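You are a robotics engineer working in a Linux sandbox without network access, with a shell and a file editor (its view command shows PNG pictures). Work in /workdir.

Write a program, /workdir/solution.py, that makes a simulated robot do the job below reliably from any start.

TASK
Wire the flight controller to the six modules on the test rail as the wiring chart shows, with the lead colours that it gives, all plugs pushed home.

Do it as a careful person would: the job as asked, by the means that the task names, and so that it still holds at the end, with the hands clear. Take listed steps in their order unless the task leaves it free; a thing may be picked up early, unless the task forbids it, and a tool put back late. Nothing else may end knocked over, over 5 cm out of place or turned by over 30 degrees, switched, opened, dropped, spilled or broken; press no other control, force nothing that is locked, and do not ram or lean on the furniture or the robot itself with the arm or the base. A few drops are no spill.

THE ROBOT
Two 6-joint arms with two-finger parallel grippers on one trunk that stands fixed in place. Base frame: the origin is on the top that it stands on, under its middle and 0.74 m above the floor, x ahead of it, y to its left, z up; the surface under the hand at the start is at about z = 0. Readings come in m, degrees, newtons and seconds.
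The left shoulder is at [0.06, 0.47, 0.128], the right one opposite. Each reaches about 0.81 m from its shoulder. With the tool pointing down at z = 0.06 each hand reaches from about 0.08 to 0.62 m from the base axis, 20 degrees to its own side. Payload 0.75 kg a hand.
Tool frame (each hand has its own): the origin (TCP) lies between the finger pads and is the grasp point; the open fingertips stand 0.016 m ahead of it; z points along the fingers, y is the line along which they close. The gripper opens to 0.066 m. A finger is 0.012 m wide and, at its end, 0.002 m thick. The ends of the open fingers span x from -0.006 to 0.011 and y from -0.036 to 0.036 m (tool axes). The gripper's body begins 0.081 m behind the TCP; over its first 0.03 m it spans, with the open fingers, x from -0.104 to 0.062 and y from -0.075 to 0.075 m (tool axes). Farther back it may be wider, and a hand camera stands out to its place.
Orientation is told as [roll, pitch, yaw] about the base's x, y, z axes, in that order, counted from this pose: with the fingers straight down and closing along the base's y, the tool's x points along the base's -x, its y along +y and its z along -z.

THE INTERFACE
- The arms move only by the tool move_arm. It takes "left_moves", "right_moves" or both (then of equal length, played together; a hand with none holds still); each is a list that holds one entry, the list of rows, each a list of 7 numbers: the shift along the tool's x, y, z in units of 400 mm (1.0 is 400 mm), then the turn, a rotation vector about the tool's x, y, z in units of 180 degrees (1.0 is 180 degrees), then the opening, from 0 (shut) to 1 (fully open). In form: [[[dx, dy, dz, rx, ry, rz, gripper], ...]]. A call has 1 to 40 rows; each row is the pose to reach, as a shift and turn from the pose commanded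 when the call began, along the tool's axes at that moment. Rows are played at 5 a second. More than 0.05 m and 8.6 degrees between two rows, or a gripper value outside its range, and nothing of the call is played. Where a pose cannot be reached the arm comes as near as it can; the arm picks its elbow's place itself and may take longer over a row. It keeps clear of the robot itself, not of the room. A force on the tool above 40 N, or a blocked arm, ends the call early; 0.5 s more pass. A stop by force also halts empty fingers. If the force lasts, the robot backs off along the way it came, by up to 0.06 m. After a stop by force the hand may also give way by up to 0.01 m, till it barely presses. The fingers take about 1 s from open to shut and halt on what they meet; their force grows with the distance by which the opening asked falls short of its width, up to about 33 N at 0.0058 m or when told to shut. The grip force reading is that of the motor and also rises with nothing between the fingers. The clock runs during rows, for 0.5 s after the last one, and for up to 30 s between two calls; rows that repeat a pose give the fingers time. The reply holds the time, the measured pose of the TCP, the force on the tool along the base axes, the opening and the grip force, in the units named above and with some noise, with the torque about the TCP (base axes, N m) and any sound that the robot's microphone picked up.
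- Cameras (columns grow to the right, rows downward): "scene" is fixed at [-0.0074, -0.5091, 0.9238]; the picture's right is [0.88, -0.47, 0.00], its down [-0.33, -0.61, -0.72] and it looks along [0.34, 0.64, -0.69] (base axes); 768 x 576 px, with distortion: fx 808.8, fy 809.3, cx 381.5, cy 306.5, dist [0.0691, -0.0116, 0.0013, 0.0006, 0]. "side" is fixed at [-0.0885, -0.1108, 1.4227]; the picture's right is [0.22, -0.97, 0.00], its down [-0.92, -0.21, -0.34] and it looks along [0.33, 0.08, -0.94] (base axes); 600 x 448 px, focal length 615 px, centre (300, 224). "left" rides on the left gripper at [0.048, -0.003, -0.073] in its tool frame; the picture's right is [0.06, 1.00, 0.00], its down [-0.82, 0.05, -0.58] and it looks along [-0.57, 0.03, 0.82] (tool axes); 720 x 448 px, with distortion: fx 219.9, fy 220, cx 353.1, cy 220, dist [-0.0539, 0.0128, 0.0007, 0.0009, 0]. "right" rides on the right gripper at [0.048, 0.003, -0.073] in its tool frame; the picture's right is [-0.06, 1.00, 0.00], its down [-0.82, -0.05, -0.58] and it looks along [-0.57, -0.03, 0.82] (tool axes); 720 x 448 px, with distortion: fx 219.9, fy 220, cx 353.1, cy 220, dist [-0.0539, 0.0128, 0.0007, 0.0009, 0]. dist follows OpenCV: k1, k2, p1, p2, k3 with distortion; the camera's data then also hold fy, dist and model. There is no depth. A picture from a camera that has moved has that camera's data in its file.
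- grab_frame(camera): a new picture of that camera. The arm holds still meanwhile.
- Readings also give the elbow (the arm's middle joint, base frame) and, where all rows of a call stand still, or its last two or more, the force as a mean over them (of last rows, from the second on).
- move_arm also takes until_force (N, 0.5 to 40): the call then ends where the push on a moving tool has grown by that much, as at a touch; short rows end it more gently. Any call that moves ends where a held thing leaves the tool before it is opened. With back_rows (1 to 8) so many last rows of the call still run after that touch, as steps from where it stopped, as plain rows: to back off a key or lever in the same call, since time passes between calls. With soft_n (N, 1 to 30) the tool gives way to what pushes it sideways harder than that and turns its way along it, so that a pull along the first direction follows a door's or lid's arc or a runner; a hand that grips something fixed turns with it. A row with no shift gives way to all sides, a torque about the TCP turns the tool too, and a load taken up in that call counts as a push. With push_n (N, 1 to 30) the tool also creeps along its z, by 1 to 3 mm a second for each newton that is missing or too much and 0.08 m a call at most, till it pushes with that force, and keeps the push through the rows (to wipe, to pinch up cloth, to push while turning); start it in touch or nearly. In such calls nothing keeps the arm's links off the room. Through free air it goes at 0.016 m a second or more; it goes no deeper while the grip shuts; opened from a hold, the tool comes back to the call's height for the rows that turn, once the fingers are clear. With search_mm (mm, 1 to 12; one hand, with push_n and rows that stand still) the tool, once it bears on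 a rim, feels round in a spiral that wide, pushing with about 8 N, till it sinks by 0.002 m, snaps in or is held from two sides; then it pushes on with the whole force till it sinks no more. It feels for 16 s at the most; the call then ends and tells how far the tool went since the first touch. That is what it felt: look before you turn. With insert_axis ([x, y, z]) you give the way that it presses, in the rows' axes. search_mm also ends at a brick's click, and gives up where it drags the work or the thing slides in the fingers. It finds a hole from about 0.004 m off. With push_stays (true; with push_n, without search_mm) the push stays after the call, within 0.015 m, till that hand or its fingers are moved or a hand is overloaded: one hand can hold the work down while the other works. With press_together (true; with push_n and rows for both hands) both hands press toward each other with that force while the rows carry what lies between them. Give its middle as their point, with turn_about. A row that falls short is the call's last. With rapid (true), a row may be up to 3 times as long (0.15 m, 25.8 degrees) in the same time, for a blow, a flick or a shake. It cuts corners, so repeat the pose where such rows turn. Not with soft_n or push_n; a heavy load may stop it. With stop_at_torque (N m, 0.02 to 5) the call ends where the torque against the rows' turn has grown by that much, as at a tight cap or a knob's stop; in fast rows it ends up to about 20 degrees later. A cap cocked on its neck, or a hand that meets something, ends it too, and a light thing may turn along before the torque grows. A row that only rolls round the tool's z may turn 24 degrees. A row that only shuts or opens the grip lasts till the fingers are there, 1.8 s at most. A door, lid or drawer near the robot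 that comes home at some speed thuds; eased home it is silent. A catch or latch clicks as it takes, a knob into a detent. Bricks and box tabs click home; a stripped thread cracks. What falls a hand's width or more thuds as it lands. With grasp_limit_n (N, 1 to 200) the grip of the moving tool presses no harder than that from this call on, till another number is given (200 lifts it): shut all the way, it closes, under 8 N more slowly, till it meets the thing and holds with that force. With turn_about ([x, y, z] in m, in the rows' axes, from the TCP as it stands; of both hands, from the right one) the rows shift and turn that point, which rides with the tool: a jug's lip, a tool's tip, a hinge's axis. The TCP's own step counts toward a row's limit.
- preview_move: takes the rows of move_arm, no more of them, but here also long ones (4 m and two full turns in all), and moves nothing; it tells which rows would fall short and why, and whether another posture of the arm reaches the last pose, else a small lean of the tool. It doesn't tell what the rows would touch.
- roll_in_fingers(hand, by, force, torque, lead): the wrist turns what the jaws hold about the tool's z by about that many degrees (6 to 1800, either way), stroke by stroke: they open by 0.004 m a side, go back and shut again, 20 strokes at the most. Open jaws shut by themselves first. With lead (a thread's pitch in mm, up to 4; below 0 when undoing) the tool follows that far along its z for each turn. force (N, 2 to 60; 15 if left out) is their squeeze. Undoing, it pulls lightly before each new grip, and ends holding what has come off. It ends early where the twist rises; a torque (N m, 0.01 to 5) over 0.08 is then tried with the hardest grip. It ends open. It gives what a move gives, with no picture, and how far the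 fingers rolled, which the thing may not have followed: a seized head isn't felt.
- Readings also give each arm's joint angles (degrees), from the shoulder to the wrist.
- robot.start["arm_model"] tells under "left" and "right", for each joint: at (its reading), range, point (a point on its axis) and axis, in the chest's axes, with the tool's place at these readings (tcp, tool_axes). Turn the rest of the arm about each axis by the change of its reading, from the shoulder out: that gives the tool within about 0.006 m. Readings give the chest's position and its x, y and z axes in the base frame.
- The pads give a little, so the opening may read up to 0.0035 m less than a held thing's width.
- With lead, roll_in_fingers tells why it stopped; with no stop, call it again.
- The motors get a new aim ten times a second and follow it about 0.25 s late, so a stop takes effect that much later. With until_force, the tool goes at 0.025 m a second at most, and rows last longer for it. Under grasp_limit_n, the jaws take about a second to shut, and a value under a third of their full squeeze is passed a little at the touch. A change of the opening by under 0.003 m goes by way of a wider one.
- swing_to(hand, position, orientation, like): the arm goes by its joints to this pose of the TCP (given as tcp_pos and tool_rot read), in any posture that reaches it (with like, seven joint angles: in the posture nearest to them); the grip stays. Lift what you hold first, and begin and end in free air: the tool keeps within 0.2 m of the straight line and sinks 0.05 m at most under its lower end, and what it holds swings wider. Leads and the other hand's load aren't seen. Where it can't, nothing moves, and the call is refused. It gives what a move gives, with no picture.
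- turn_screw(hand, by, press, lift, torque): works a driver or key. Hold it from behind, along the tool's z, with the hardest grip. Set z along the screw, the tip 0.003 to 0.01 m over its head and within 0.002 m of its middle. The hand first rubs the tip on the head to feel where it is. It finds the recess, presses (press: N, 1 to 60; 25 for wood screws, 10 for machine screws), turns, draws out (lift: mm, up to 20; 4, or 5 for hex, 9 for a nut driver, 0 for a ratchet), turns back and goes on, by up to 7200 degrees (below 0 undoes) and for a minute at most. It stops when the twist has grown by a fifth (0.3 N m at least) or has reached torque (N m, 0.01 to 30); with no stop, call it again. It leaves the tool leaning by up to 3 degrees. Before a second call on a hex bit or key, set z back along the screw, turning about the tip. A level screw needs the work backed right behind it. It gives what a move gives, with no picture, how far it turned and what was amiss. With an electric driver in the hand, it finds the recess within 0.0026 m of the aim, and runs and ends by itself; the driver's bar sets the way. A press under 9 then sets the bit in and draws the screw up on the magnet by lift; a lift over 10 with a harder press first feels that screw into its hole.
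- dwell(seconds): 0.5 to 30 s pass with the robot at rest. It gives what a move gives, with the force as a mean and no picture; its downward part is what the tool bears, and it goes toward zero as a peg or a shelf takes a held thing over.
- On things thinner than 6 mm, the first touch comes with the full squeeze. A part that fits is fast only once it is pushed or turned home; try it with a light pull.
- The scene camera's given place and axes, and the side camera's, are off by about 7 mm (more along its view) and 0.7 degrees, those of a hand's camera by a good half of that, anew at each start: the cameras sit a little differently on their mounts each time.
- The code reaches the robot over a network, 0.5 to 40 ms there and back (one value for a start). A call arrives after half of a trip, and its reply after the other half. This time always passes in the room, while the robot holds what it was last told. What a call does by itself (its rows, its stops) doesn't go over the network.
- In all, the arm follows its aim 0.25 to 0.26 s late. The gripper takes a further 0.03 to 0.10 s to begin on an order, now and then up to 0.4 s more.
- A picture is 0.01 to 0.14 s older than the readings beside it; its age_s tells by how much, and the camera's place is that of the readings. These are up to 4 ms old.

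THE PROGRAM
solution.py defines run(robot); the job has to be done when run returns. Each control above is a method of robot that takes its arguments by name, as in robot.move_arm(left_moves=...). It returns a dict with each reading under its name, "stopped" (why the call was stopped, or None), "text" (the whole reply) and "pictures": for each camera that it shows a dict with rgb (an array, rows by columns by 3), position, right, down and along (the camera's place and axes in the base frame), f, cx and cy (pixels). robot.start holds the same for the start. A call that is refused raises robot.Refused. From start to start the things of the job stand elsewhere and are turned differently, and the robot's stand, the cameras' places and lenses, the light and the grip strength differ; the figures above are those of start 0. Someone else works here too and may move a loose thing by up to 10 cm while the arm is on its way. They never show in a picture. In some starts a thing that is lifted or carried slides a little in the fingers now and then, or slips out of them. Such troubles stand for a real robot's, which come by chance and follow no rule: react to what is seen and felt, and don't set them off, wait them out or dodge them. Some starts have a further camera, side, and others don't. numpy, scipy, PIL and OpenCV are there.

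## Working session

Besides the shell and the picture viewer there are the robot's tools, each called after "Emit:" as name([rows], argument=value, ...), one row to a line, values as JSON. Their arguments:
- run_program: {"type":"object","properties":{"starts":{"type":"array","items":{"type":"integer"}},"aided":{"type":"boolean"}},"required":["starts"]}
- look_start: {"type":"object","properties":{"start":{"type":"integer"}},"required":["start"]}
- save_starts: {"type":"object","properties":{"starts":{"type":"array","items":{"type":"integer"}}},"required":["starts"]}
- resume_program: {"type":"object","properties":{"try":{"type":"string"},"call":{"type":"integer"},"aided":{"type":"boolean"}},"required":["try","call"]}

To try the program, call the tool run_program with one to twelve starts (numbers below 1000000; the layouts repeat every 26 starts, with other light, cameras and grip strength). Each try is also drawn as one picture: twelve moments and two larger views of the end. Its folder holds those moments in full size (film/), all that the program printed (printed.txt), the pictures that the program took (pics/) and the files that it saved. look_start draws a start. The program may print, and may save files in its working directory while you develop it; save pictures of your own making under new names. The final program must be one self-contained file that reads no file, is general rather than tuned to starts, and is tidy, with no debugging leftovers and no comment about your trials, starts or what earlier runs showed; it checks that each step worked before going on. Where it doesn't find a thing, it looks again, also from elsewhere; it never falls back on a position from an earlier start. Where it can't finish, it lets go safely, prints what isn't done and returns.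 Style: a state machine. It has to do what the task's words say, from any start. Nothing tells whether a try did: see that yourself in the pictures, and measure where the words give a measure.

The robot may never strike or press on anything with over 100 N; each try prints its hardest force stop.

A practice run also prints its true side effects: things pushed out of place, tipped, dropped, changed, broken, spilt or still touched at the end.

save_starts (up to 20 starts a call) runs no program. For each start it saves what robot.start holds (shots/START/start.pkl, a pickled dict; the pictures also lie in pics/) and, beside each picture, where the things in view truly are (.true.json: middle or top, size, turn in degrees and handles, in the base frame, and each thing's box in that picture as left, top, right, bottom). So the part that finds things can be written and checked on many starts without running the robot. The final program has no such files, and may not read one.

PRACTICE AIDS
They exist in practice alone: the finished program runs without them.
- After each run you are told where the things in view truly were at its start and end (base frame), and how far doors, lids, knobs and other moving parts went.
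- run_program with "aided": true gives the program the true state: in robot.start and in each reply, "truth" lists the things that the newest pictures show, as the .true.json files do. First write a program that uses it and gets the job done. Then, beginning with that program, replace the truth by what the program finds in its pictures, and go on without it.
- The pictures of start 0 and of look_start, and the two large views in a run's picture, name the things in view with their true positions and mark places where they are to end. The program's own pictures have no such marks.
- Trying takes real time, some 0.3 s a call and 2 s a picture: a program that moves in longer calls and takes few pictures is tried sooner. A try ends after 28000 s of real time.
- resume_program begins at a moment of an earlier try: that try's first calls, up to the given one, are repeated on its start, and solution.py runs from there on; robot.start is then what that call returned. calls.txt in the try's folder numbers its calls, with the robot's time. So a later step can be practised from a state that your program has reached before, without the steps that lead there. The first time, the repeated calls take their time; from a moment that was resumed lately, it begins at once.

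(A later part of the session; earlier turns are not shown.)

View /workdir/tmp/m0.png

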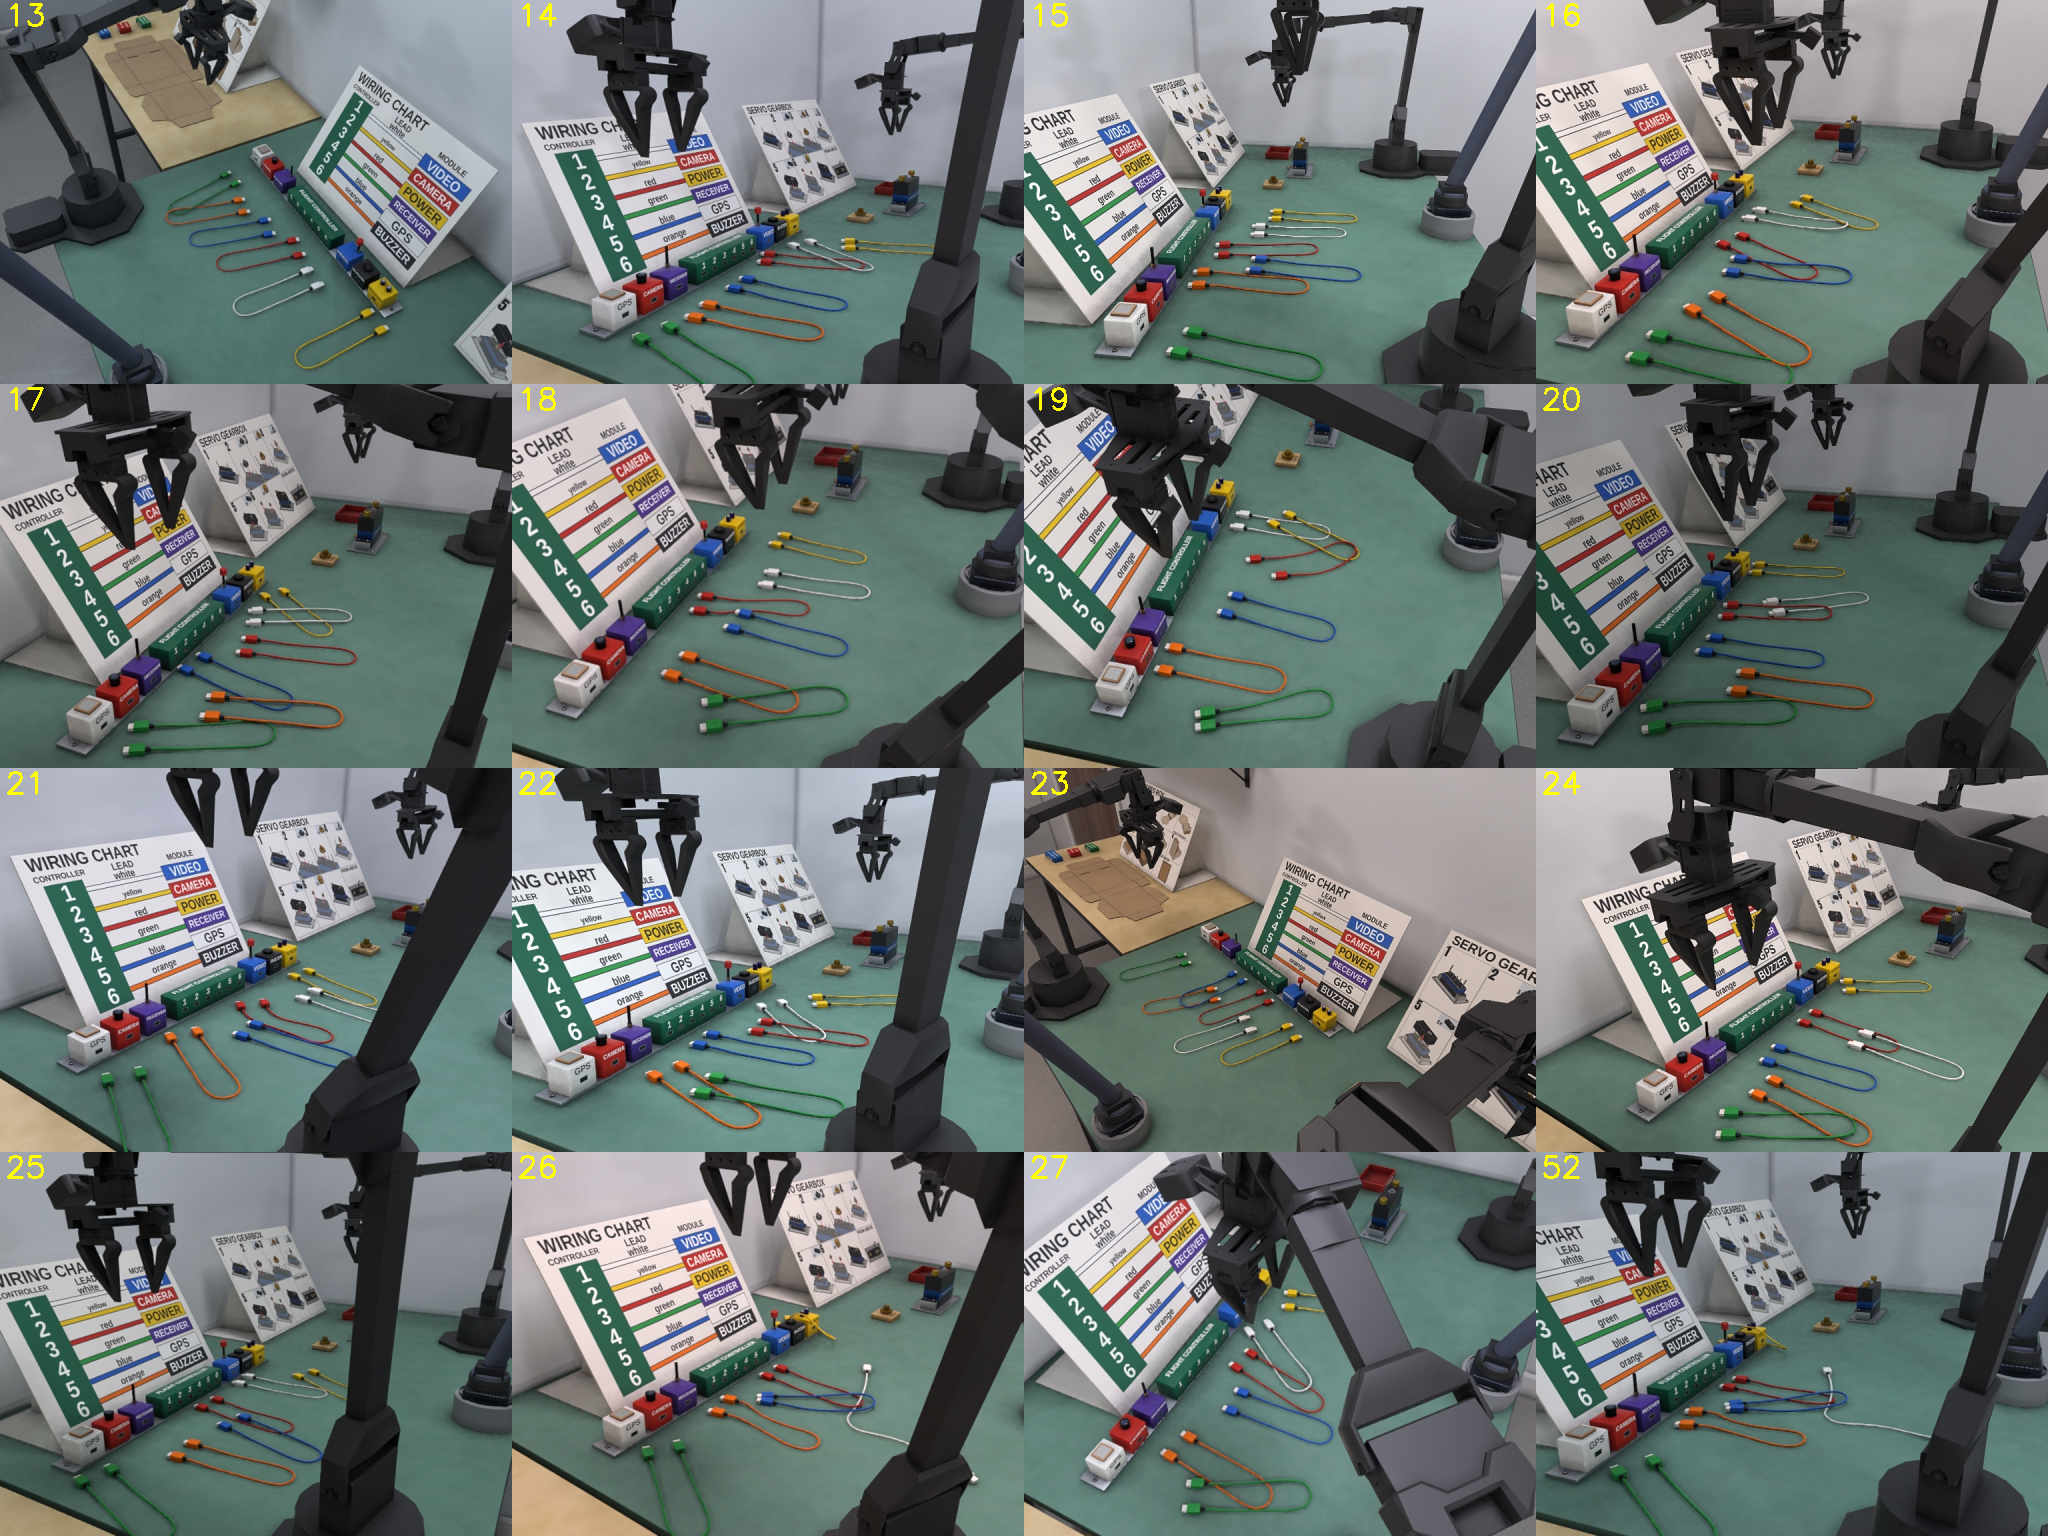

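```bash
cd /workdir && python3 -c "
import cv2, numpy as np, pickle, json, glob
def proj(p,X):
    d=X-p['position']; x=d@p['right']/(d@p['along']); y=d@p['down']/(d@p['along'])
    if 'dist' in p:
        k1,k2,p1,p2,k3=p['dist']; r2=x*x+y*y; g=1+k1*r2+k2*r2*r2+k3*r2**3
        x,y=x*g+2*p1*x*y+p2*(r2+2*x*x), y*g+p1*(r2+2*y*y)+2*p2*x*y
    return p['cx']+p['f']*x, p['cy']+p.get('fy',p['f'])*y
ims=[]
for i in range(26):
    d=pickle.load(open(f'shots/{i}/start.pkl','rb'))
    p=d['pictures']['side']
    xs=0.70-np.arange(380)*0.0018; ys=0.62-np.arange(480)*0.0018
    X=np.stack(np.broadcast_arrays(xs[:,None],ys[None,:],0.005),-1)
    u,v=proj(p,X)
    im=cv2.remap(p['rgb'][...,::-1].copy(),u.astype('f4'),v.astype('f4'),cv2.INTER_CUBIC)
    cv2.putText(im,str(i),(5,25),0,1,(0,255,255),2)
    ims.append(im)
ims+= [ims[0]*0]*6
cv2.imwrite('tmp/m0.png',np.vstack([np.hstack(ims[4*j:4*j+4]) for j in range(4)]))
cv2.imwrite('tmp/m1.png',np.vstack([np.hstack(ims[4*j:4*j+4]) for j in range(4,7)]))
for i in range(26):
    S={}
    for f in glob.glob(f'shots/{i}/pics/*.true.json'):
        for t in json.load(open(f))['things']:
            if 'plug' in t['name']: S[(t['name'][:3],tuple(t['centre']))]=(t['yaw'],t['tilt'])
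    print(i,' '.join(f'{k[0]}({k[1][0]:.2f},{k[1][1]:.2f},{k[1][2]*1000:.0f},{v[0]+90:.0f},{v[1]-90})' for k,v in sorted(S.items())))
"
```

```text
0 blu(0.39,0.23,5,19,0) blu(0.40,0.21,5,38,0) gre(0.41,0.41,5,-33,0) gre(0.44,0.44,5,-33,0) ora(0.43,0.30,5,14,0) ora(0.44,0.26,5,14,0) whi(0.07,0.23,5,157,0) whi(0.31,0.02,5,-65,0) yel(0.56,-0.09,6,-42,4) yel(0.56,-0.05,5,-40,-1)
1 blu(0.38,0.25,5,4,0) blu(0.38,0.21,5,4,0) gre(0.33,0.44,5,25,0) gre(0.35,0.40,5,26,0) ora(0.41,0.33,5,-4,0) ora(0.42,0.38,5,-5,0) whi(0.42,0.04,5,-34,0) whi(0.44,0.07,5,-34,0) yel(0.41,-0.03,5,20,0) yel(0.42,-0.07,5,20,0)
2 blu(0.36,0.20,5,-19,0) blu(0.38,0.24,5,-18,0) gre(0.42,0.44,5,-24,0) gre(0.44,0.48,5,-24,0) ora(0.32,0.33,5,11,0) ora(0.33,0.30,5,8,-1) whi(0.31,0.15,5,-4,0) whi(0.31,0.19,5,-4,0) yel(0.42,-0.06,5,3,0) yel(0.42,-0.10,5,3,0)
3 blu(0.44,0.20,5,-10,0) blu(0.45,0.24,5,-10,0) gre(0.36,0.40,5,-23,0) gre(0.38,0.44,5,-23,0) ora(0.43,0.30,5,-22,0) ora(0.45,0.34,5,-22,0) whi(0.39,0.04,5,-21,0) whi(0.41,0.08,5,-21,0) yel(0.42,-0.05,5,-18,0) yel(0.43,-0.01,5,-18,0)
4 blu(0.36,0.28,5,18,0) blu(0.38,0.24,5,18,-1) gre(0.41,0.40,5,-7,0) gre(0.41,0.44,5,-7,0) ora(0.43,0.29,5,-16,0) ora(0.44,0.33,5,-16,0) whi(0.44,0.07,5,8,0) whi(0.44,0.03,5,8,0) yel(0.36,0.00,5,26,0) yel(0.38,-0.03,5,28,0)
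5 blu(0.39,0.21,5,-12,0) blu(0.39,0.25,5,-12,0) gre(0.38,0.47,5,8,0) gre(0.39,0.43,5,4,0) ora(0.43,0.33,5,-16,0) ora(0.45,0.38,5,-16,0) whi(0.39,0.02,5,-9,0) whi(0.39,0.07,5,-9,0) yel(0.36,-0.08,5,-22,0) yel(0.37,-0.04,5,-22,0)
6 blu(0.41,0.22,5,-14,0) blu(0.43,0.26,5,-14,0) gre(0.33,0.43,5,31,0) gre(0.36,0.39,5,31,-1) ora(0.43,0.30,5,-7,0) ora(0.43,0.34,5,-7,0) whi(0.36,0.03,5,-27,0) whi(0.39,0.07,5,-30,-1) yel(0.44,-0.03,5,6,0) yel(0.44,-0.07,5,6,0)
7 blu(0.41,0.22,5,-6,0) blu(0.42,0.27,5,-6,0) gre(0.41,0.47,5,14,0) gre(0.41,0.43,5,14,0) ora(0.33,0.30,5,-15,0) ora(0.35,0.33,5,-21,0) whi(0.43,0.05,5,23,0) whi(0.44,0.01,5,25,0) yel(0.42,-0.09,5,-21,0) yel(0.43,-0.05,5,-23,-2)
8 blu(0.43,0.22,5,-5,0) blu(0.43,0.26,5,-5,0) gre(0.41,0.41,5,-18,0) gre(0.42,0.45,5,-18,0) ora(0.32,0.24,5,-2,-2) ora(0.32,0.28,5,-2,0) whi(0.42,0.05,5,24,0) whi(0.44,0.01,5,24,0) yel(0.36,-0.03,5,-10,0) yel(0.36,0.01,5,-10,0)
9 blu(0.43,0.27,5,6,0) blu(0.44,0.22,5,6,0) gre(0.34,0.43,5,27,0) gre(0.36,0.40,5,27,0) ora(0.42,0.36,5,-19,0) ora(0.43,0.40,5,-19,0) whi(0.44,0.04,5,-13,0) whi(0.45,0.08,5,-13,0) yel(0.43,-0.01,5,31,0) yel(0.45,-0.05,5,31,0)
10 blu(0.44,0.20,5,-13,0) blu(0.45,0.25,5,-13,0) gre(0.44,0.43,5,-2,0) gre(0.44,0.47,5,-2,0) ora(0.40,0.28,5,-12,0) ora(0.41,0.33,5,-12,0) whi(0.31,0.10,5,-15,0) whi(0.33,0.15,5,-15,0) yel(0.36,-0.07,5,-31,0) yel(0.38,-0.03,5,-31,0)
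11 blu(0.41,0.23,5,-28,0) blu(0.43,0.26,5,-28,0) gre(0.34,0.40,5,-18,0) gre(0.36,0.44,5,-18,0) ora(0.44,0.34,5,-4,0) ora(0.44,0.38,5,-4,0) whi(0.34,0.09,5,13,0) whi(0.35,0.05,5,12,0) yel(0.30,-0.04,5,-15,0) yel(0.31,0.01,5,-15,-2)
12 blu(0.39,0.25,5,14,0) blu(0.40,0.21,5,14,0) gre(0.31,0.32,5,0,0) gre(0.31,0.37,5,0,0) ora(0.37,0.29,5,-16,0) ora(0.39,0.34,5,-16,0) whi(0.35,0.08,5,8,0) whi(0.35,0.04,5,8,0) yel(0.26,0.10,5,16,0) yel(0.27,0.06,5,16,0)
13 blu(0.38,0.21,5,-16,0) blu(0.39,0.25,5,-16,0) gre(0.38,0.44,5,11,0) gre(0.39,0.40,5,7,0) ora(0.36,0.30,5,-16,0) ora(0.37,0.34,5,-14,0) whi(0.40,0.04,5,-3,0) whi(0.40,0.08,5,-3,0) yel(0.45,-0.07,5,0,0) yel(0.45,-0.11,5,0,0)
14 blu(0.41,0.26,5,5,0) blu(0.42,0.21,5,5,0) gre(0.42,0.41,5,-14,0) gre(0.43,0.45,5,-14,0) ora(0.41,0.37,5,10,0) ora(0.41,0.33,5,10,0) whi(0.42,-0.02,5,-19,0) whi(0.44,0.02,5,-20,0) yel(0.33,-0.03,5,23,0) yel(0.35,-0.07,5,23,0)
15 blu(0.36,0.19,5,-2,0) blu(0.36,0.24,5,-2,0) gre(0.41,0.42,5,-9,0) gre(0.41,0.46,5,-9,0) ora(0.44,0.29,5,7,0) ora(0.45,0.25,5,7,0) whi(0.38,0.09,5,7,0) whi(0.38,0.04,5,7,0) yel(0.36,-0.01,5,4,0) yel(0.36,-0.05,5,4,0)
16 blu(0.38,0.26,5,3,0) blu(0.39,0.21,5,4,0) gre(0.40,0.43,5,0,0) gre(0.40,0.47,5,0,0) ora(0.37,0.33,5,-24,0) ora(0.39,0.37,5,-24,0) whi(0.42,0.02,5,-2,0) whi(0.43,0.06,5,-1,0) yel(0.35,-0.07,5,-25,0) yel(0.37,-0.03,5,-27,-1)
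17 blu(0.45,0.22,5,-10,0) blu(0.45,0.27,5,-10,0) gre(0.42,0.44,5,29,0) gre(0.44,0.40,5,29,0) ora(0.36,0.35,5,17,-1) ora(0.38,0.30,5,18,-1) whi(0.42,0.08,5,28,-1) whi(0.44,0.04,5,30,-1) yel(0.42,-0.06,5,-36,0) yel(0.45,-0.02,5,-36,0)
18 blu(0.36,0.19,5,-2,0) blu(0.36,0.23,5,-2,0) gre(0.30,0.43,5,32,0) gre(0.32,0.39,5,32,0) ora(0.39,0.32,5,-3,0) ora(0.40,0.36,5,-3,0) whi(0.36,0.09,5,7,0) whi(0.36,0.05,5,7,0) yel(0.39,-0.10,5,-4,0) yel(0.40,-0.05,5,-4,0)
19 blu(0.38,0.21,5,-7,0) blu(0.39,0.26,5,-7,0) gre(0.35,0.46,5,22,0) gre(0.36,0.44,5,24,0) ora(0.44,0.39,5,-1,0) ora(0.45,0.34,5,-1,0) whi(0.44,-0.02,5,1,0) whi(0.44,0.02,5,1,0) yel(0.35,-0.04,5,-27,0) yel(0.37,-0.00,5,-29,-1)
20 blu(0.43,0.25,5,2,0) blu(0.43,0.21,5,2,0) gre(0.42,0.43,5,32,0) gre(0.44,0.39,5,32,0) ora(0.34,0.33,5,4,0) ora(0.35,0.29,5,4,0) whi(0.36,0.10,5,31,0) whi(0.38,0.06,5,32,0) yel(0.45,-0.06,5,10,0) yel(0.46,-0.10,5,10,0)
21 blu(0.36,0.25,5,7,0) blu(0.37,0.21,5,7,0) gre(0.40,0.42,5,-30,0) gre(0.42,0.46,5,-30,0) ora(0.42,0.29,5,-26,0) ora(0.44,0.33,5,-26,0) whi(0.36,0.07,5,1,0) whi(0.36,0.03,5,1,0) yel(0.42,-0.05,5,-11,0) yel(0.43,-0.01,5,-11,0)
22 blu(0.43,0.25,5,7,0) blu(0.43,0.21,5,7,0) gre(0.33,0.37,5,10,-2) gre(0.34,0.33,5,10,0) ora(0.41,0.32,5,-18,0) ora(0.42,0.36,5,-18,0) whi(0.40,0.01,5,-36,0) whi(0.43,0.05,5,-38,0) yel(0.34,-0.02,5,36,0) yel(0.36,-0.05,5,36,0)
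23 blu(0.44,0.25,5,2,0) blu(0.44,0.21,5,2,0) gre(0.36,0.38,5,-15,0) gre(0.37,0.42,5,-15,0) ora(0.34,0.19,5,-23,0) ora(0.35,0.23,5,-23,0) whi(0.34,0.05,5,-16,0) whi(0.35,0.09,5,-16,0) yel(0.41,-0.04,5,-12,0) yel(0.42,0.00,5,-12,0)
24 blu(0.41,0.27,5,10,0) blu(0.42,0.22,5,10,0) gre(0.36,0.43,5,33,0) gre(0.39,0.40,5,33,0) ora(0.38,0.30,5,-1,0) ora(0.38,0.34,5,1,-2) whi(0.32,0.14,5,2,0) whi(0.32,0.10,5,2,-2) yel(0.42,-0.04,5,36,0) yel(0.45,-0.07,5,36,0)
25 blu(0.36,0.20,5,-10,-1) blu(0.37,0.25,5,-12,0) gre(0.43,0.44,5,-18,0) gre(0.44,0.49,5,-18,0) ora(0.37,0.37,5,5,0) ora(0.38,0.33,5,5,0) whi(0.45,0.07,5,5,0) whi(0.45,0.03,5,5,0) yel(0.34,-0.06,5,-23,0) yel(0.36,-0.02,5,-23,0)
```

View /workdir/tmp/m0.png

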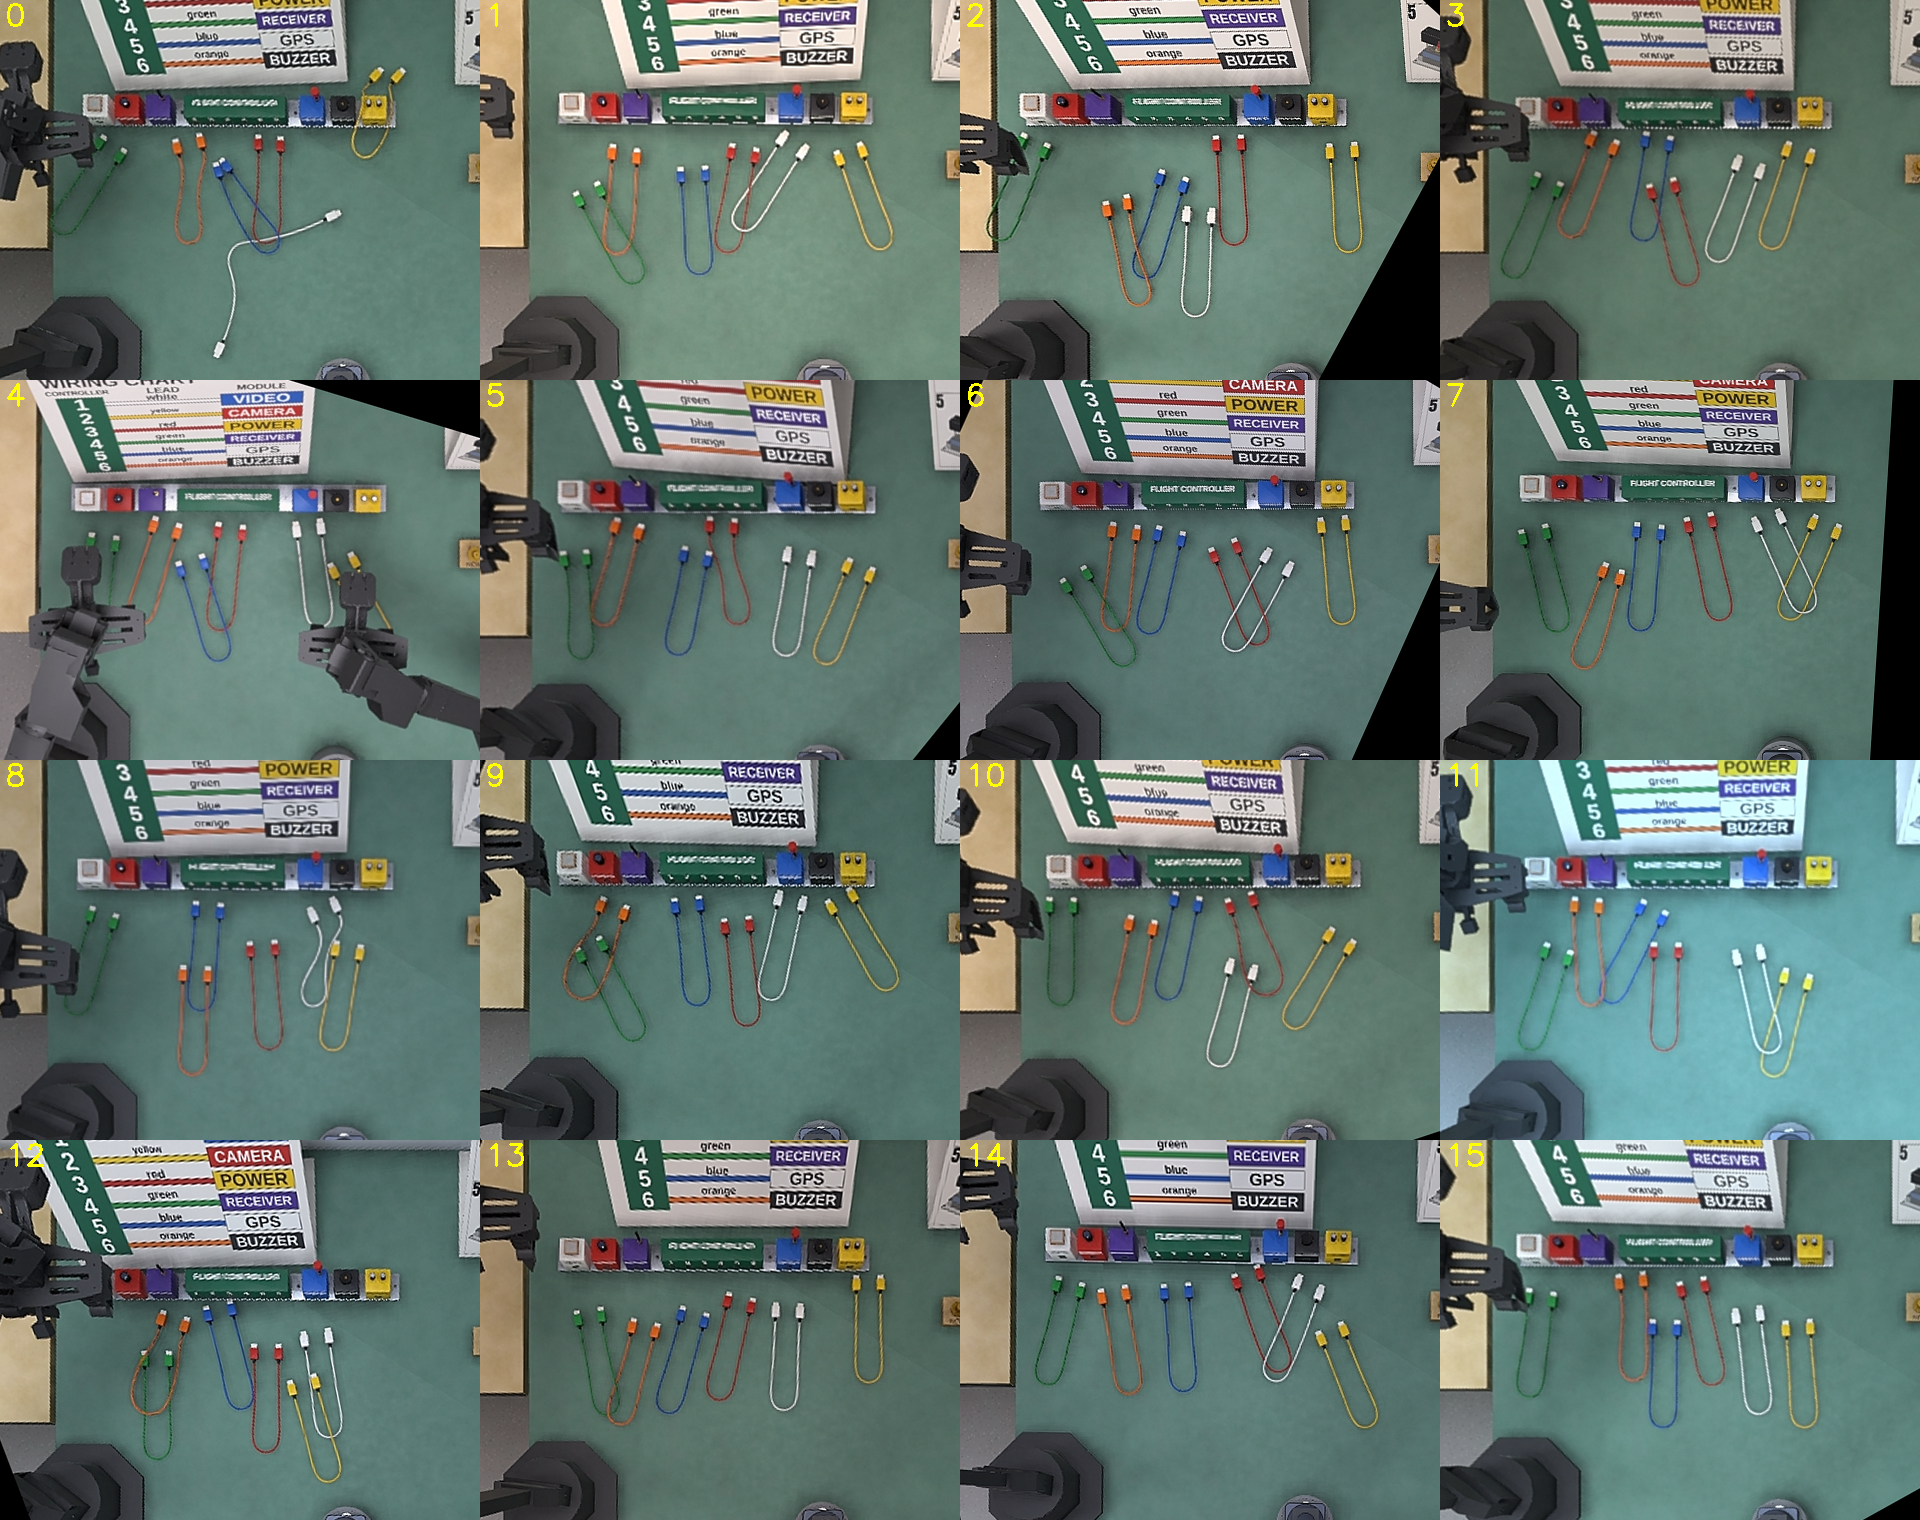

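View /workdir/tmp/m1.png

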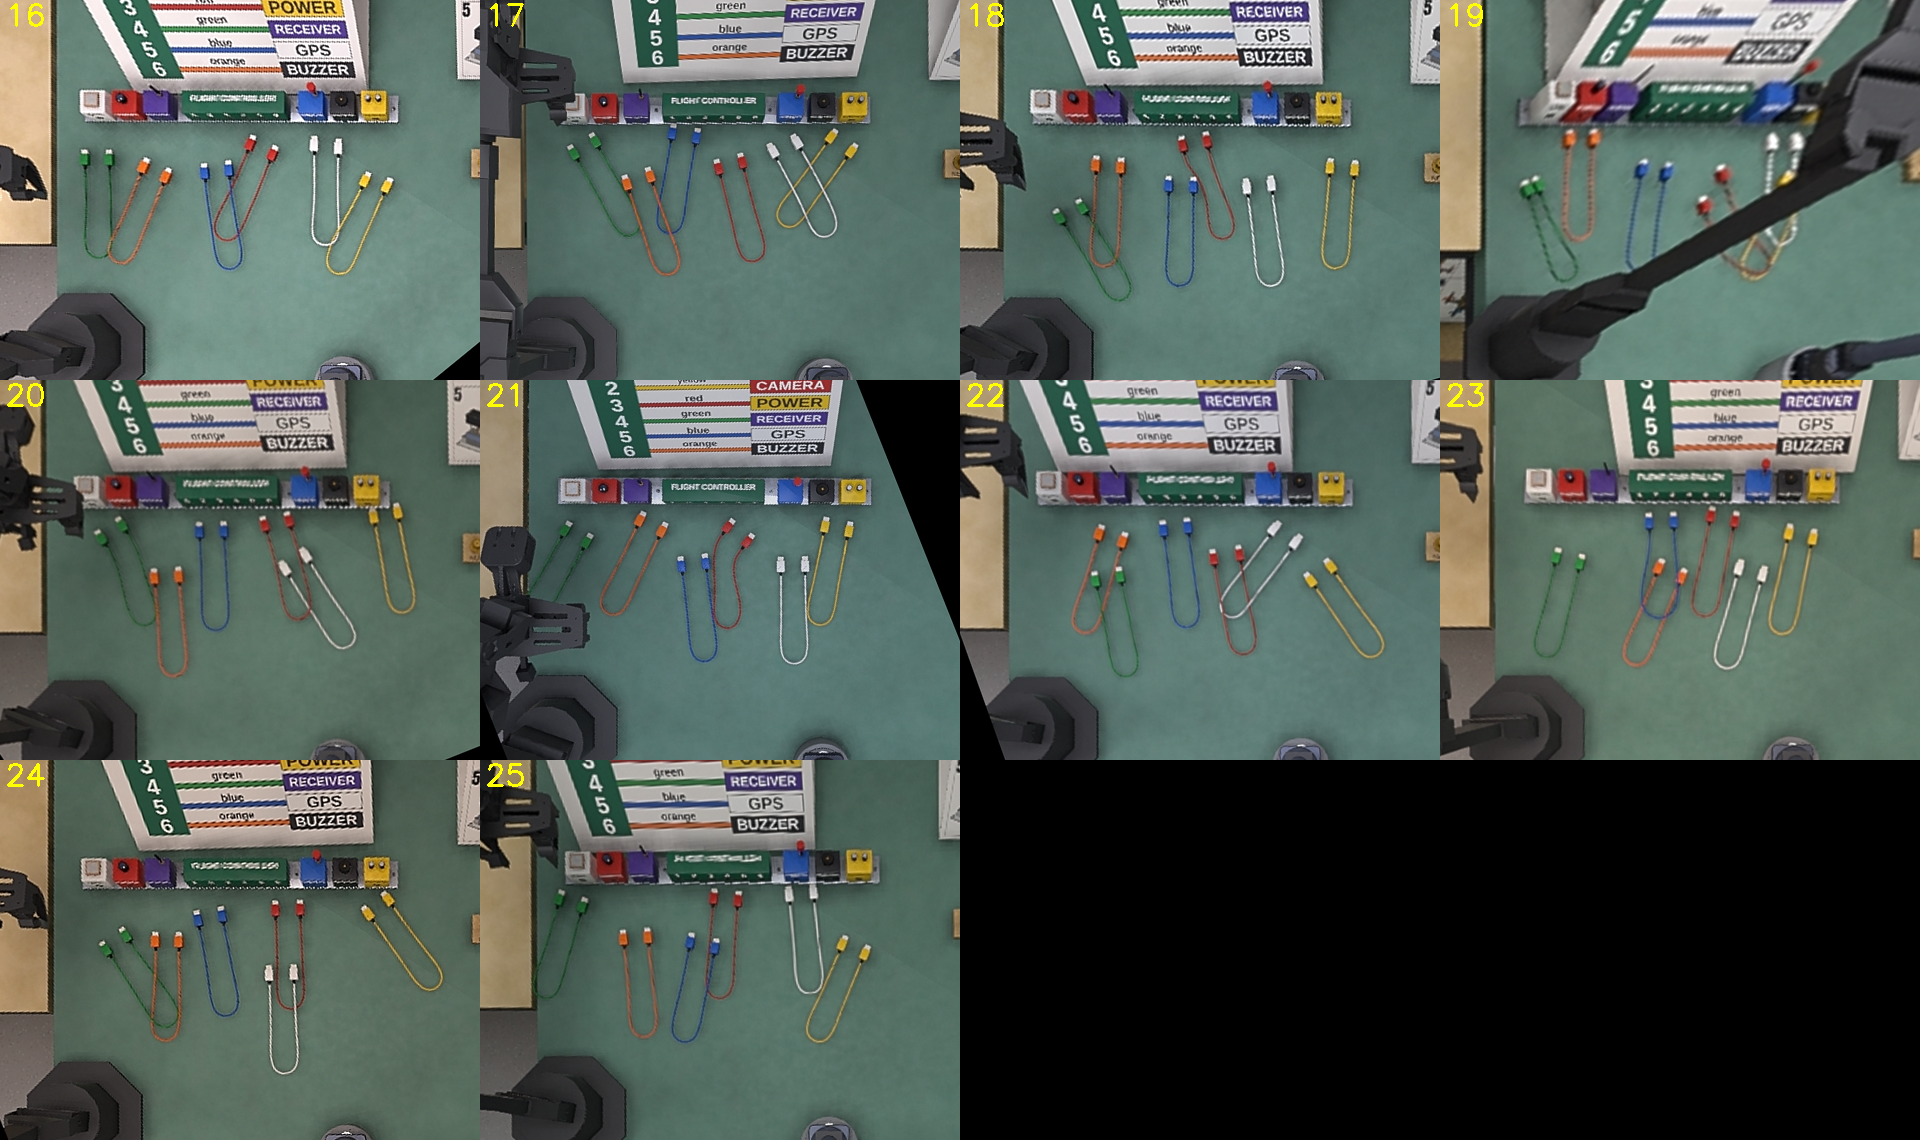

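```bash
cd /workdir && cat > lib0.py <<'EOF'
import time, pickle
import numpy as np, cv2
from scipy.spatial.transform import Rotation as Rot
DOWN = np.diag([-1.0, 1.0, -1.0])
def rpy(r,p,y): return Rot.from_euler('xyz',[r,p,y],degrees=True).as_matrix() @ DOWN
def tool(tilt,yaw=0): return rpy(0,-tilt,yaw)
class Arm:
    def __init__(s, robot, name):
        s.robot=robot; s.name=name; s.read(robot.start); s.cp=s.p.copy(); s.cR=s.R.copy(); s.g=min(1,s.op/0.066)
    def read(s,r):
        n=s.name; s.last=r
        s.p=np.array(r[n+'_tcp_pos']); s.R=rpy(*r[n+'_tool_rot']); s.op=r[n+'_opening']; s.F=np.array(r[n+'_contact_force'])
    def go(s,p=None,R=None,g=None,step=0.04,hold=0,**kw):
        p=s.cp if p is None else np.array(p,float); R=s.cR if R is None else R; g=s.g if g is None else g
        d=s.cR.T@(p-s.cp); w=Rot.from_matrix(s.cR.T@R).as_rotvec()
        n=int(max(1,np.ceil(np.linalg.norm(d)/step),np.ceil(np.degrees(np.linalg.norm(w))/7)))
        rows=[[*(d*k/n/0.4),*(w*k/n/np.pi),g] for k in range(1,n+1)]
        rows+= [rows[-1]]*hold
        t=time.time()
        r=s.robot.move_arm(**{s.name+'_moves':[[[float(x) for x in row] for row in rows]]},**kw)
        s.cp=p; s.cR=R; s.g=g; s.read(r)
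        print('go',s.name,np.round(p,4),'err mm',np.round((s.p-p)*1000,1),'rot',np.round(np.degrees(Rot.from_matrix(s.R@R.T).as_rotvec()),1),'F',s.F,'op',s.op,'t',r['time_s'],'real %.1f'%(time.time()-t),r['stopped'],list(r.get('pictures',{})),flush=True)
        return r
EOF
cat lib0.py > solution.py; cat >> solution.py <<'EOF'
def run(robot):
    L=Arm(robot,'left')
    r=L.go([0.36,0.2,0.2],tool(0))
    print(r['text']); print([k for k in r])
    t=time.time(); r=robot.grab_frame(camera='left'); print('grab',time.time()-t, r['text'], list(r['pictures']), [k for k in r])
    L.go([0.40,0.2,0.12],tool(25))
    robot.grab_frame(camera='left')
    L.go([0.42,0.2,0.06],tool(25))
    robot.grab_frame(camera='left')
    L.go([0.45,0.2,0.045],tool(25),g=0.25,hold=4)
    robot.grab_frame(camera='left')
    robot.grab_frame(camera='scene')
    L.go([0.45,0.2,0.045],tool(0))
    robot.grab_frame(camera='left')
    robot.grab_frame(camera='scene')
    for k in range(6): L.go(L.cp+[0,0.001,0])
    for k in range(6): L.go(L.cp+[0,-0.001,0])
    for k in range(6): L.go(L.cp+[0,0,0.001])
    for k in range(6): L.go(L.cp+[0,0,-0.001])
EOF
```

```text
(no output)
```

Emit:
run_program(starts=[15], aided=true)

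```text
start 15: the program ran to its end; ended at 24 s after 36 calls; force stops 0; side effects: none; picture: runs/003_start15/film.png
truly, at the start (base frame, m): blue signal lead middle [0.256, 0.217, 0.002]; blue signal plug middle [0.358, 0.236, 0.005], turned -92.0 degrees; blue signal plug middle [0.357, 0.192, 0.005], turned -92.0 degrees; yellow signal lead middle [0.256, -0.034, 0.002]; yellow signal plug middle [0.356, -0.006, 0.005], turned -86.0 degrees; yellow signal plug middle [0.359, -0.049, 0.005], turned -86.0 degrees; green signal lead middle [0.311, 0.454, 0.002]; green signal plug middle [0.414, 0.46, 0.005], turned -99.0 degrees; green signal plug middle [0.408, 0.417, 0.005], turned -99.0 degrees; white signal lead middle [0.28, 0.051, 0.002]; white signal plug middle [0.378, 0.085, 0.005], turned -83.0 degrees; white signal plug middle [0.383, 0.041, 0.005], turned -83.0 degrees; orange signal lead middle [0.342, 0.271, 0.002]; orange signal plug middle [0.44, 0.295, 0.005], turned -83.0 degrees; orange signal plug middle [0.445, 0.252, 0.005], turned -83.0 degrees; red signal lead middle [0.332, 0.142, 0.002]
truly, at the end (base frame, m): blue signal lead middle [0.256, 0.217, 0.002]; blue signal plug middle [0.358, 0.236, 0.005], turned -92.0 degrees; blue signal plug middle [0.357, 0.192, 0.005], turned -92.0 degrees; yellow signal lead middle [0.256, -0.034, 0.002]; yellow signal plug middle [0.356, -0.006, 0.005], turned -86.0 degrees; yellow signal plug middle [0.359, -0.049, 0.005], turned -86.0 degrees; green signal lead middle [0.311, 0.454, 0.002]; green signal plug middle [0.414, 0.46, 0.005], turned -99.0 degrees; green signal plug middle [0.408, 0.417, 0.005], turned -99.0 degrees; white signal lead middle [0.28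, 0.051, 0.002]; white signal plug middle [0.378, 0.085, 0.005], turned -83.0 degrees; white signal plug middle [0.383, 0.041, 0.005], turned -83.0 degrees; orange signal lead middle [0.342, 0.271, 0.002]; orange signal plug middle [0.44, 0.295, 0.005], turned -83.0 degrees; orange signal plug middle [0.445, 0.252, 0.005], turned -83.0 degrees; red signal lead middle [0.332, 0.142, 0.002]

go left [0.45  0.205 0.045] err mm [ 0.9 -1.5 -0.3] rot [ 0.1  0.1 -0. ] F [ 2.7 -2.2  1.7] op 0.0171 t 10.6 real 0.4 None []
go left [0.45  0.206 0.045] err mm [ 0.6 -1.7 -1.2] rot [ 0.2  0.2 -0. ] F [ 3.6 -2.4  1.3] op 0.0171 t 11.3 real 0.4 None []
go left [0.45  0.205 0.045] err mm [ 0.5 -0.6 -1.3] rot [ 0.2  0.2 -0. ] F [ 2.8 -1.9  0.4] op 0.0171 t 12.0 real 0.4 None []
go left [0.45  0.204 0.045] err mm [ 0.4  0.5 -1.3] rot [ 0.2  0.2 -0. ] F [ 1.7 -1.7  0.8] op 0.0171 t 12.7 real 0.6 None []
go left [0.45  0.203 0.045] err mm [ 0.4  1.4 -1.3] rot [ 0.2  0.2 -0. ] F [-1.6  0.7  0.5] op 0.0171 t 13.4 real 0.5 None []
go left [0.45  0.202 0.045] err mm [ 0.4  2.3 -1.3] rot [ 0.2  0.2 -0. ] F [-2.7  2.2 -0.2] op 0.0171 t 14.2 real 0.4 None []
go left [0.45  0.201 0.045] err mm [-0.2  2.3 -1.2] rot [ 0.1  0.2 -0. ] F [-4.1  2.9  0.2] op 0.0171 t 14.9 real 0.4 None []
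go left [0.45  0.2   0.045] err mm [-0.5  2.2 -0.9] rot [ 0.1  0.2 -0. ] F [-5.2  4.1 -0.3] op 0.0171 t 15.7 real 0.4 None []
go left [0.45  0.2   0.046] err mm [-0.3  1.9 -1.5] rot [ 0.1  0.2 -0. ] F [-4.8  3.5 -0.6] op 0.0171 t 16.5 real 0.4 None []
go left [0.45  0.2   0.047] err mm [-0.5  2.3 -2.2] rot [ 0.2  0.3 -0. ] F [-5.9  3.6 -1.2] op 0.0171 t 17.2 real 0.4 None []
go left [0.45  0.2   0.048] err mm [-0.8  1.7 -2.5] rot [ 0.2  0.3 -0. ] F [-5.   3.7 -0.8] op 0.0171 t 17.9 real 0.6 None []
go left [0.45  0.2   0.049] err mm [-0.8  1.7 -3.4] rot [ 0.2  0.3 -0. ] F [-3.   2.9 -1.1] op 0.0171 t 18.6 real 0.4 None []
go left [0.45 0.2  0.05] err mm [-1.2  1.9 -4.3] rot [ 0.3  0.4 -0. ] F [-2.9  3.4 -1.5] op 0.0171 t 19.4 real 0.4 None []
go left [0.45  0.2   0.051] err mm [-1.3  2.2 -5.1] rot [ 0.4  0.5 -0. ] F [-0.6  2.6 -1.4] op 0.0171 t 20.1 real 0.4 None []
go left [0.45 0.2  0.05] err mm [-1.   1.8 -3.3] rot [ 0.3  0.5 -0. ] F [-4.4  1.9 -1.1] op 0.0171 t 20.8 real 0.3 None []
go left [0.45  0.2   0.049] err mm [-0.7  1.6 -2.3] rot [ 0.3  0.4 -0. ] F [-0.5  0.4  1.3] op 0.0171 t 21.6 real 0.4 None []
go left [0.45  0.2   0.048] err mm [-0.3  1.4 -1.2] rot [ 0.2  0.3 -0. ] F [-0.7  0.8  0. ] op 0.0171 t 22.3 real 0.4 None []
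go left [0.45  0.2   0.047] err mm [ 0.   1.2 -0.2] rot [ 0.2  0.3 -0. ] F [-1.   1.2  0.7] op 0.0171 t 23.0 real 0.6 None []
go left [0.45  0.2   0.046] err mm [0.3 0.8 0.5] rot [ 0.1  0.1 -0. ] F [-1.9  1.3  1.1] op 0.0171 t 23.7 real 0.4 None []
go left [0.45  0.2   0.045] err mm [0.7 0.5 1.4] rot [0. 0. 0.] F [0.4 0.5 1.4] op 0.0171 t 24.4 real 0.4 None []
```

```bash
cd /workdir; ls -R runs/003_start15 | head -60; head -60 runs/003_start15/printed.txt | cut -c1-400; head -12 runs/003_start15/calls.txt
```

```text
runs/003_start15:
calls.txt
film
film.png
pics
printed.txt
solution.py

runs/003_start15/film:
00_0s.png
01_5s.png
02_5s.png
03_5s.png
04_7s.png
05_7s.png
06_12s.png
07_12s.png
08_17s.png
09_22s.png
10_22s.png
11_24s.png

runs/003_start15/pics:
000_left.json
000_left.png
000_right.json
000_right.png
000_scene.json
000_scene.png
000_side.json
000_side.png
002_left.json
002_left.png
004_left.json
004_left.png
006_left.json
006_left.png
009_left.json
009_left.png
010_scene.json
010_scene.png
012_left.json
012_left.png
013_scene.json
013_scene.png
go left [0.36 0.2  0.2 ] err mm [0.5 2.1 3.1] rot [-0.2  0.   0. ] F [ 0.2 -0.5  1. ] op 0.066 t 1.6 real 0.7 None []
time_s: 1.6
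left_tcp_pos: [0.3605, 0.2021, 0.2031]
left_tool_rot: [-0.2, 0.0, 0.0]
left_contact_force: [0.2, -0.5, 1.0]
left_moment: [0.06, 0.09, 0.02]
left_opening: 0.066
left_grip_force: 0.0
left_joint angles: [41.6, 8.4, 0.0, 84.2, 0.2, 87.4, 41.6]
left_elbow: [0.1356, 0.4041, 0.4166]
right_tcp_pos: [0.3952, -0.4693, 0.2032]
right_tool_rot: [0.1, 0.8, 0.3]
right_contact_force: [-0.6, 0.2, 1.9]
right_moment: [-0.05, 0.09, 0.0]
right_opening: 0.0661
right_grip_force: 0.0
right_joint angles: [0.1, -3.8, 0.0, 99.2, 0.1, 85.5, -0.2]
right_elbow: [0.0993, -0.4707, 0.4314]
left joints allow a turn about the tool's z of: [210.0, -130.0]
chest position: [0.0001, 0.0001, 0.128]
chest axes: [[1.0, 0.0, 0.0], [0.0, 1.0, 0.0], [0.0, 0.0, 1.0]]
['stopped', 'text', 'time_s', 'left_tcp_pos', 'left_tool_rot', 'left_contact_force', 'left_moment', 'left_opening', 'left_grip_force', 'left_joint angles', 'left_elbow', 'right_tcp_pos', 'right_tool_rot', 'right_contact_force', 'right_moment', 'right_opening', 'right_grip_force', 'right_joint angles', 'right_elbow', "left joints allow a turn about the tool's z of", 'chest position', 'chest axes', 
grab 0.8821923732757568 taken ['left'] ['stopped', 'text', 'taken', 'truth', 'pictures']
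go left [0.4  0.2  0.12] err mm [ 1.   1.5 -2.4] rot [0.1 0.7 0.4] F [ 3.4 -3.9  0.5] op 0.066 t 3.0 real 0.6 None []
go left [0.42 0.2  0.06] err mm [ 0.7 -1.   5.6] rot [-0.5 -0.2  0.2] F [ 1.1 -0.6  2.6] op 0.066 t 3.9 real 0.6 None []
go left [0.45  0.2   0.045] err mm [-1.3  2.7  0.4] rot [0.1 0.4 0.2] F [-3.9  2.9  1.8] op 0.0171 t 5.5 real 0.6 None []
go left [0.45  0.2   0.045] err mm [-0.8  1.1 -0.5] rot [ 0.1 -0.1  0. ] F [-5.4  4.  -0.3] op 0.0171 t 6.8 real 0.6 None []
go left [0.45  0.201 0.045] err mm [-0.8  0.   0. ] rot [ 0.1  0.1 -0. ] F [-4.1  1.5  0.5] op 0.0171 t 7.6 real 0.4 None []
go left [0.45  0.202 0.045] err mm [-0.2 -0.1 -0.1] rot [ 0.1  0.1 -0. ] F [-0.6  2.   0.1] op 0.0171 t 8.4 real 0.4 None []
go left [0.45  0.203 0.045] err mm [ 0.  -0.9 -0.2] rot [ 0.1  0.1 -0. ] F [0.1 0.2 0.8] op 0.0171 t 9.1 real 0.4 None []
go left [0.45  0.204 0.045] err mm [ 0.2 -1.6 -0.2] rot [ 0.1  0.1 -0. ] F [ 0.7 -0.5  1.1] op 0.0171 t 9.8 real 0.4 None []
go left [0.45  0.205 0.045] err mm [ 0.9 -1.5 -0.3] rot [ 0.1  0.1 -0. ] F [ 2.7 -2.2  1.7] op 0.0171 t 10.6 real 0.4 None []
go left [0.45  0.206 0.045] err mm [ 0.6 -1.7 -1.2] rot [ 0.2  0.2 -0. ] F [ 3.6 -2.4  1.3] op 0.0171 t 11.3 real 0.4 None []
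go left [0.45  0.205 0.045] err mm [ 0.5 -0.6 -1.3] rot [ 0.2  0.2 -0. ] F [ 2.8 -1.9  0.4] op 0.0171 t 12.0 real 0.4 None []
go left [0.45  0.204 0.045] err mm [ 0.4  0.5 -1.3] rot [ 0.2  0.2 -0. ] F [ 1.7 -1.7  0.8] op 0.0171 t 12.7 real 0.6 None []
go left [0.45  0.203 0.045] err mm [ 0.4  1.4 -1.3] rot [ 0.2  0.2 -0. ] F [-1.6  0.7  0.5] op 0.0171 t 13.4 real 0.5 None []
go left [0.45  0.202 0.045] err mm [ 0.4  2.3 -1.3] rot [ 0.2  0.2 -0. ] F [-2.7  2.2 -0.2] op 0.0171 t 14.2 real 0.4 None []
go left [0.45  0.201 0.045] err mm [-0.2  2.3 -1.2] rot [ 0.1  0.2 -0. ] F [-4.1  2.9  0.2] op 0.0171 t 14.9 real 0.4 None []
go left [0.45  0.2   0.045] err mm [-0.5  2.2 -0.9] rot [ 0.1  0.2 -0. ] F [-5.2  4.1 -0.3] op 0.0171 t 15.7 real 0.4 None []
go left [0.45  0.2   0.046] err mm [-0.3  1.9 -1.5] rot [ 0.1  0.2 -0. ] F [-4.8  3.5 -0.6] op 0.0171 t 16.5 real 0.4 None []
go left [0.45  0.2   0.047] err mm [-0.5  2.3 -2.2] rot [ 0.2  0.3 -0. ] F [-5.9  3.6 -1.2] op 0.0171 t 17.2 real 0.4 None []
go left [0.45  0.2   0.048] err mm [-0.8  1.7 -2.5] rot [ 0.2  0.3 -0. ] F [-5.   3.7 -0.8] op 0.0171 t 17.9 real 0.6 None []
go left [0.45  0.2   0.049] err mm [-0.8  1.7 -3.4] rot [ 0.2  0.3 -0. ] F [-3.   2.9 -1.1] op 0.0171 t 18.6 real 0.4 None []
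go left [0.45 0.2  0.05] err mm [-1.2  1.9 -4.3] rot [ 0.3  0.4 -0. ] F [-2.9  3.4 -1.5] op 0.0171 t 19.4 real 0.4 None []
go left [0.45  0.2   0.051] err mm [-1.3  2.2 -5.1] rot [ 0.4  0.5 -0. ] F [-0.6  2.6 -1.4] op 0.0171 t 20.1 real 0.4 None []
go left [0.45 0.2  0.05] err mm [-1.   1.8 -3.3] rot [ 0.3  0.5 -0. ] F [-4.4  1.9 -1.1] op 0.0171 t 20.8 real 0.3 None []
go left [0.45  0.2   0.049] err mm [-0.7  1.6 -2.3] rot [ 0.3  0.4 -0. ] F [-0.5  0.4  1.3] op 0.0171 t 21.6 real 0.4 None []
go left [0.45  0.2   0.048] err mm [-0.3  1.4 -1.2] rot [ 0.2  0.3 -0. ] F [-0.7  0.8  0. ] op 0.0171 t 22.3 real 0.4 None []
go left [0.45  0.2   0.047] err mm [ 0.   1.2 -0.2] rot [ 0.2  0.3 -0. ] F [-1.   1.2  0.7] op 0.0171 t 23.0 real 0.6 None []
go left [0.45  0.2   0.046] err mm [0.3 0.8 0.5] rot [ 0.1  0.1 -0. ] F [-1.9  1.3  1.1] op 0.0171 t 23.7 real 0.4 None []
go left [0.45  0.2   0.045] err mm [0.7 0.5 1.4] rot [0. 0. 0.] F [0.4 0.5 1.4] op 0.0171 t 24.4 real 0.4 None []
1 1.6 s move_arm
2 1.6 s grab_frame
3 3.0 s move_arm
4 3.0 s grab_frame
5 3.9 s move_arm
6 3.9 s grab_frame
7 5.5 s move_arm
8 5.5 s grab_frame
9 5.5 s grab_frame
10 6.8 s move_arm
11 6.9 s grab_frame
12 6.9 s grab_frame
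```

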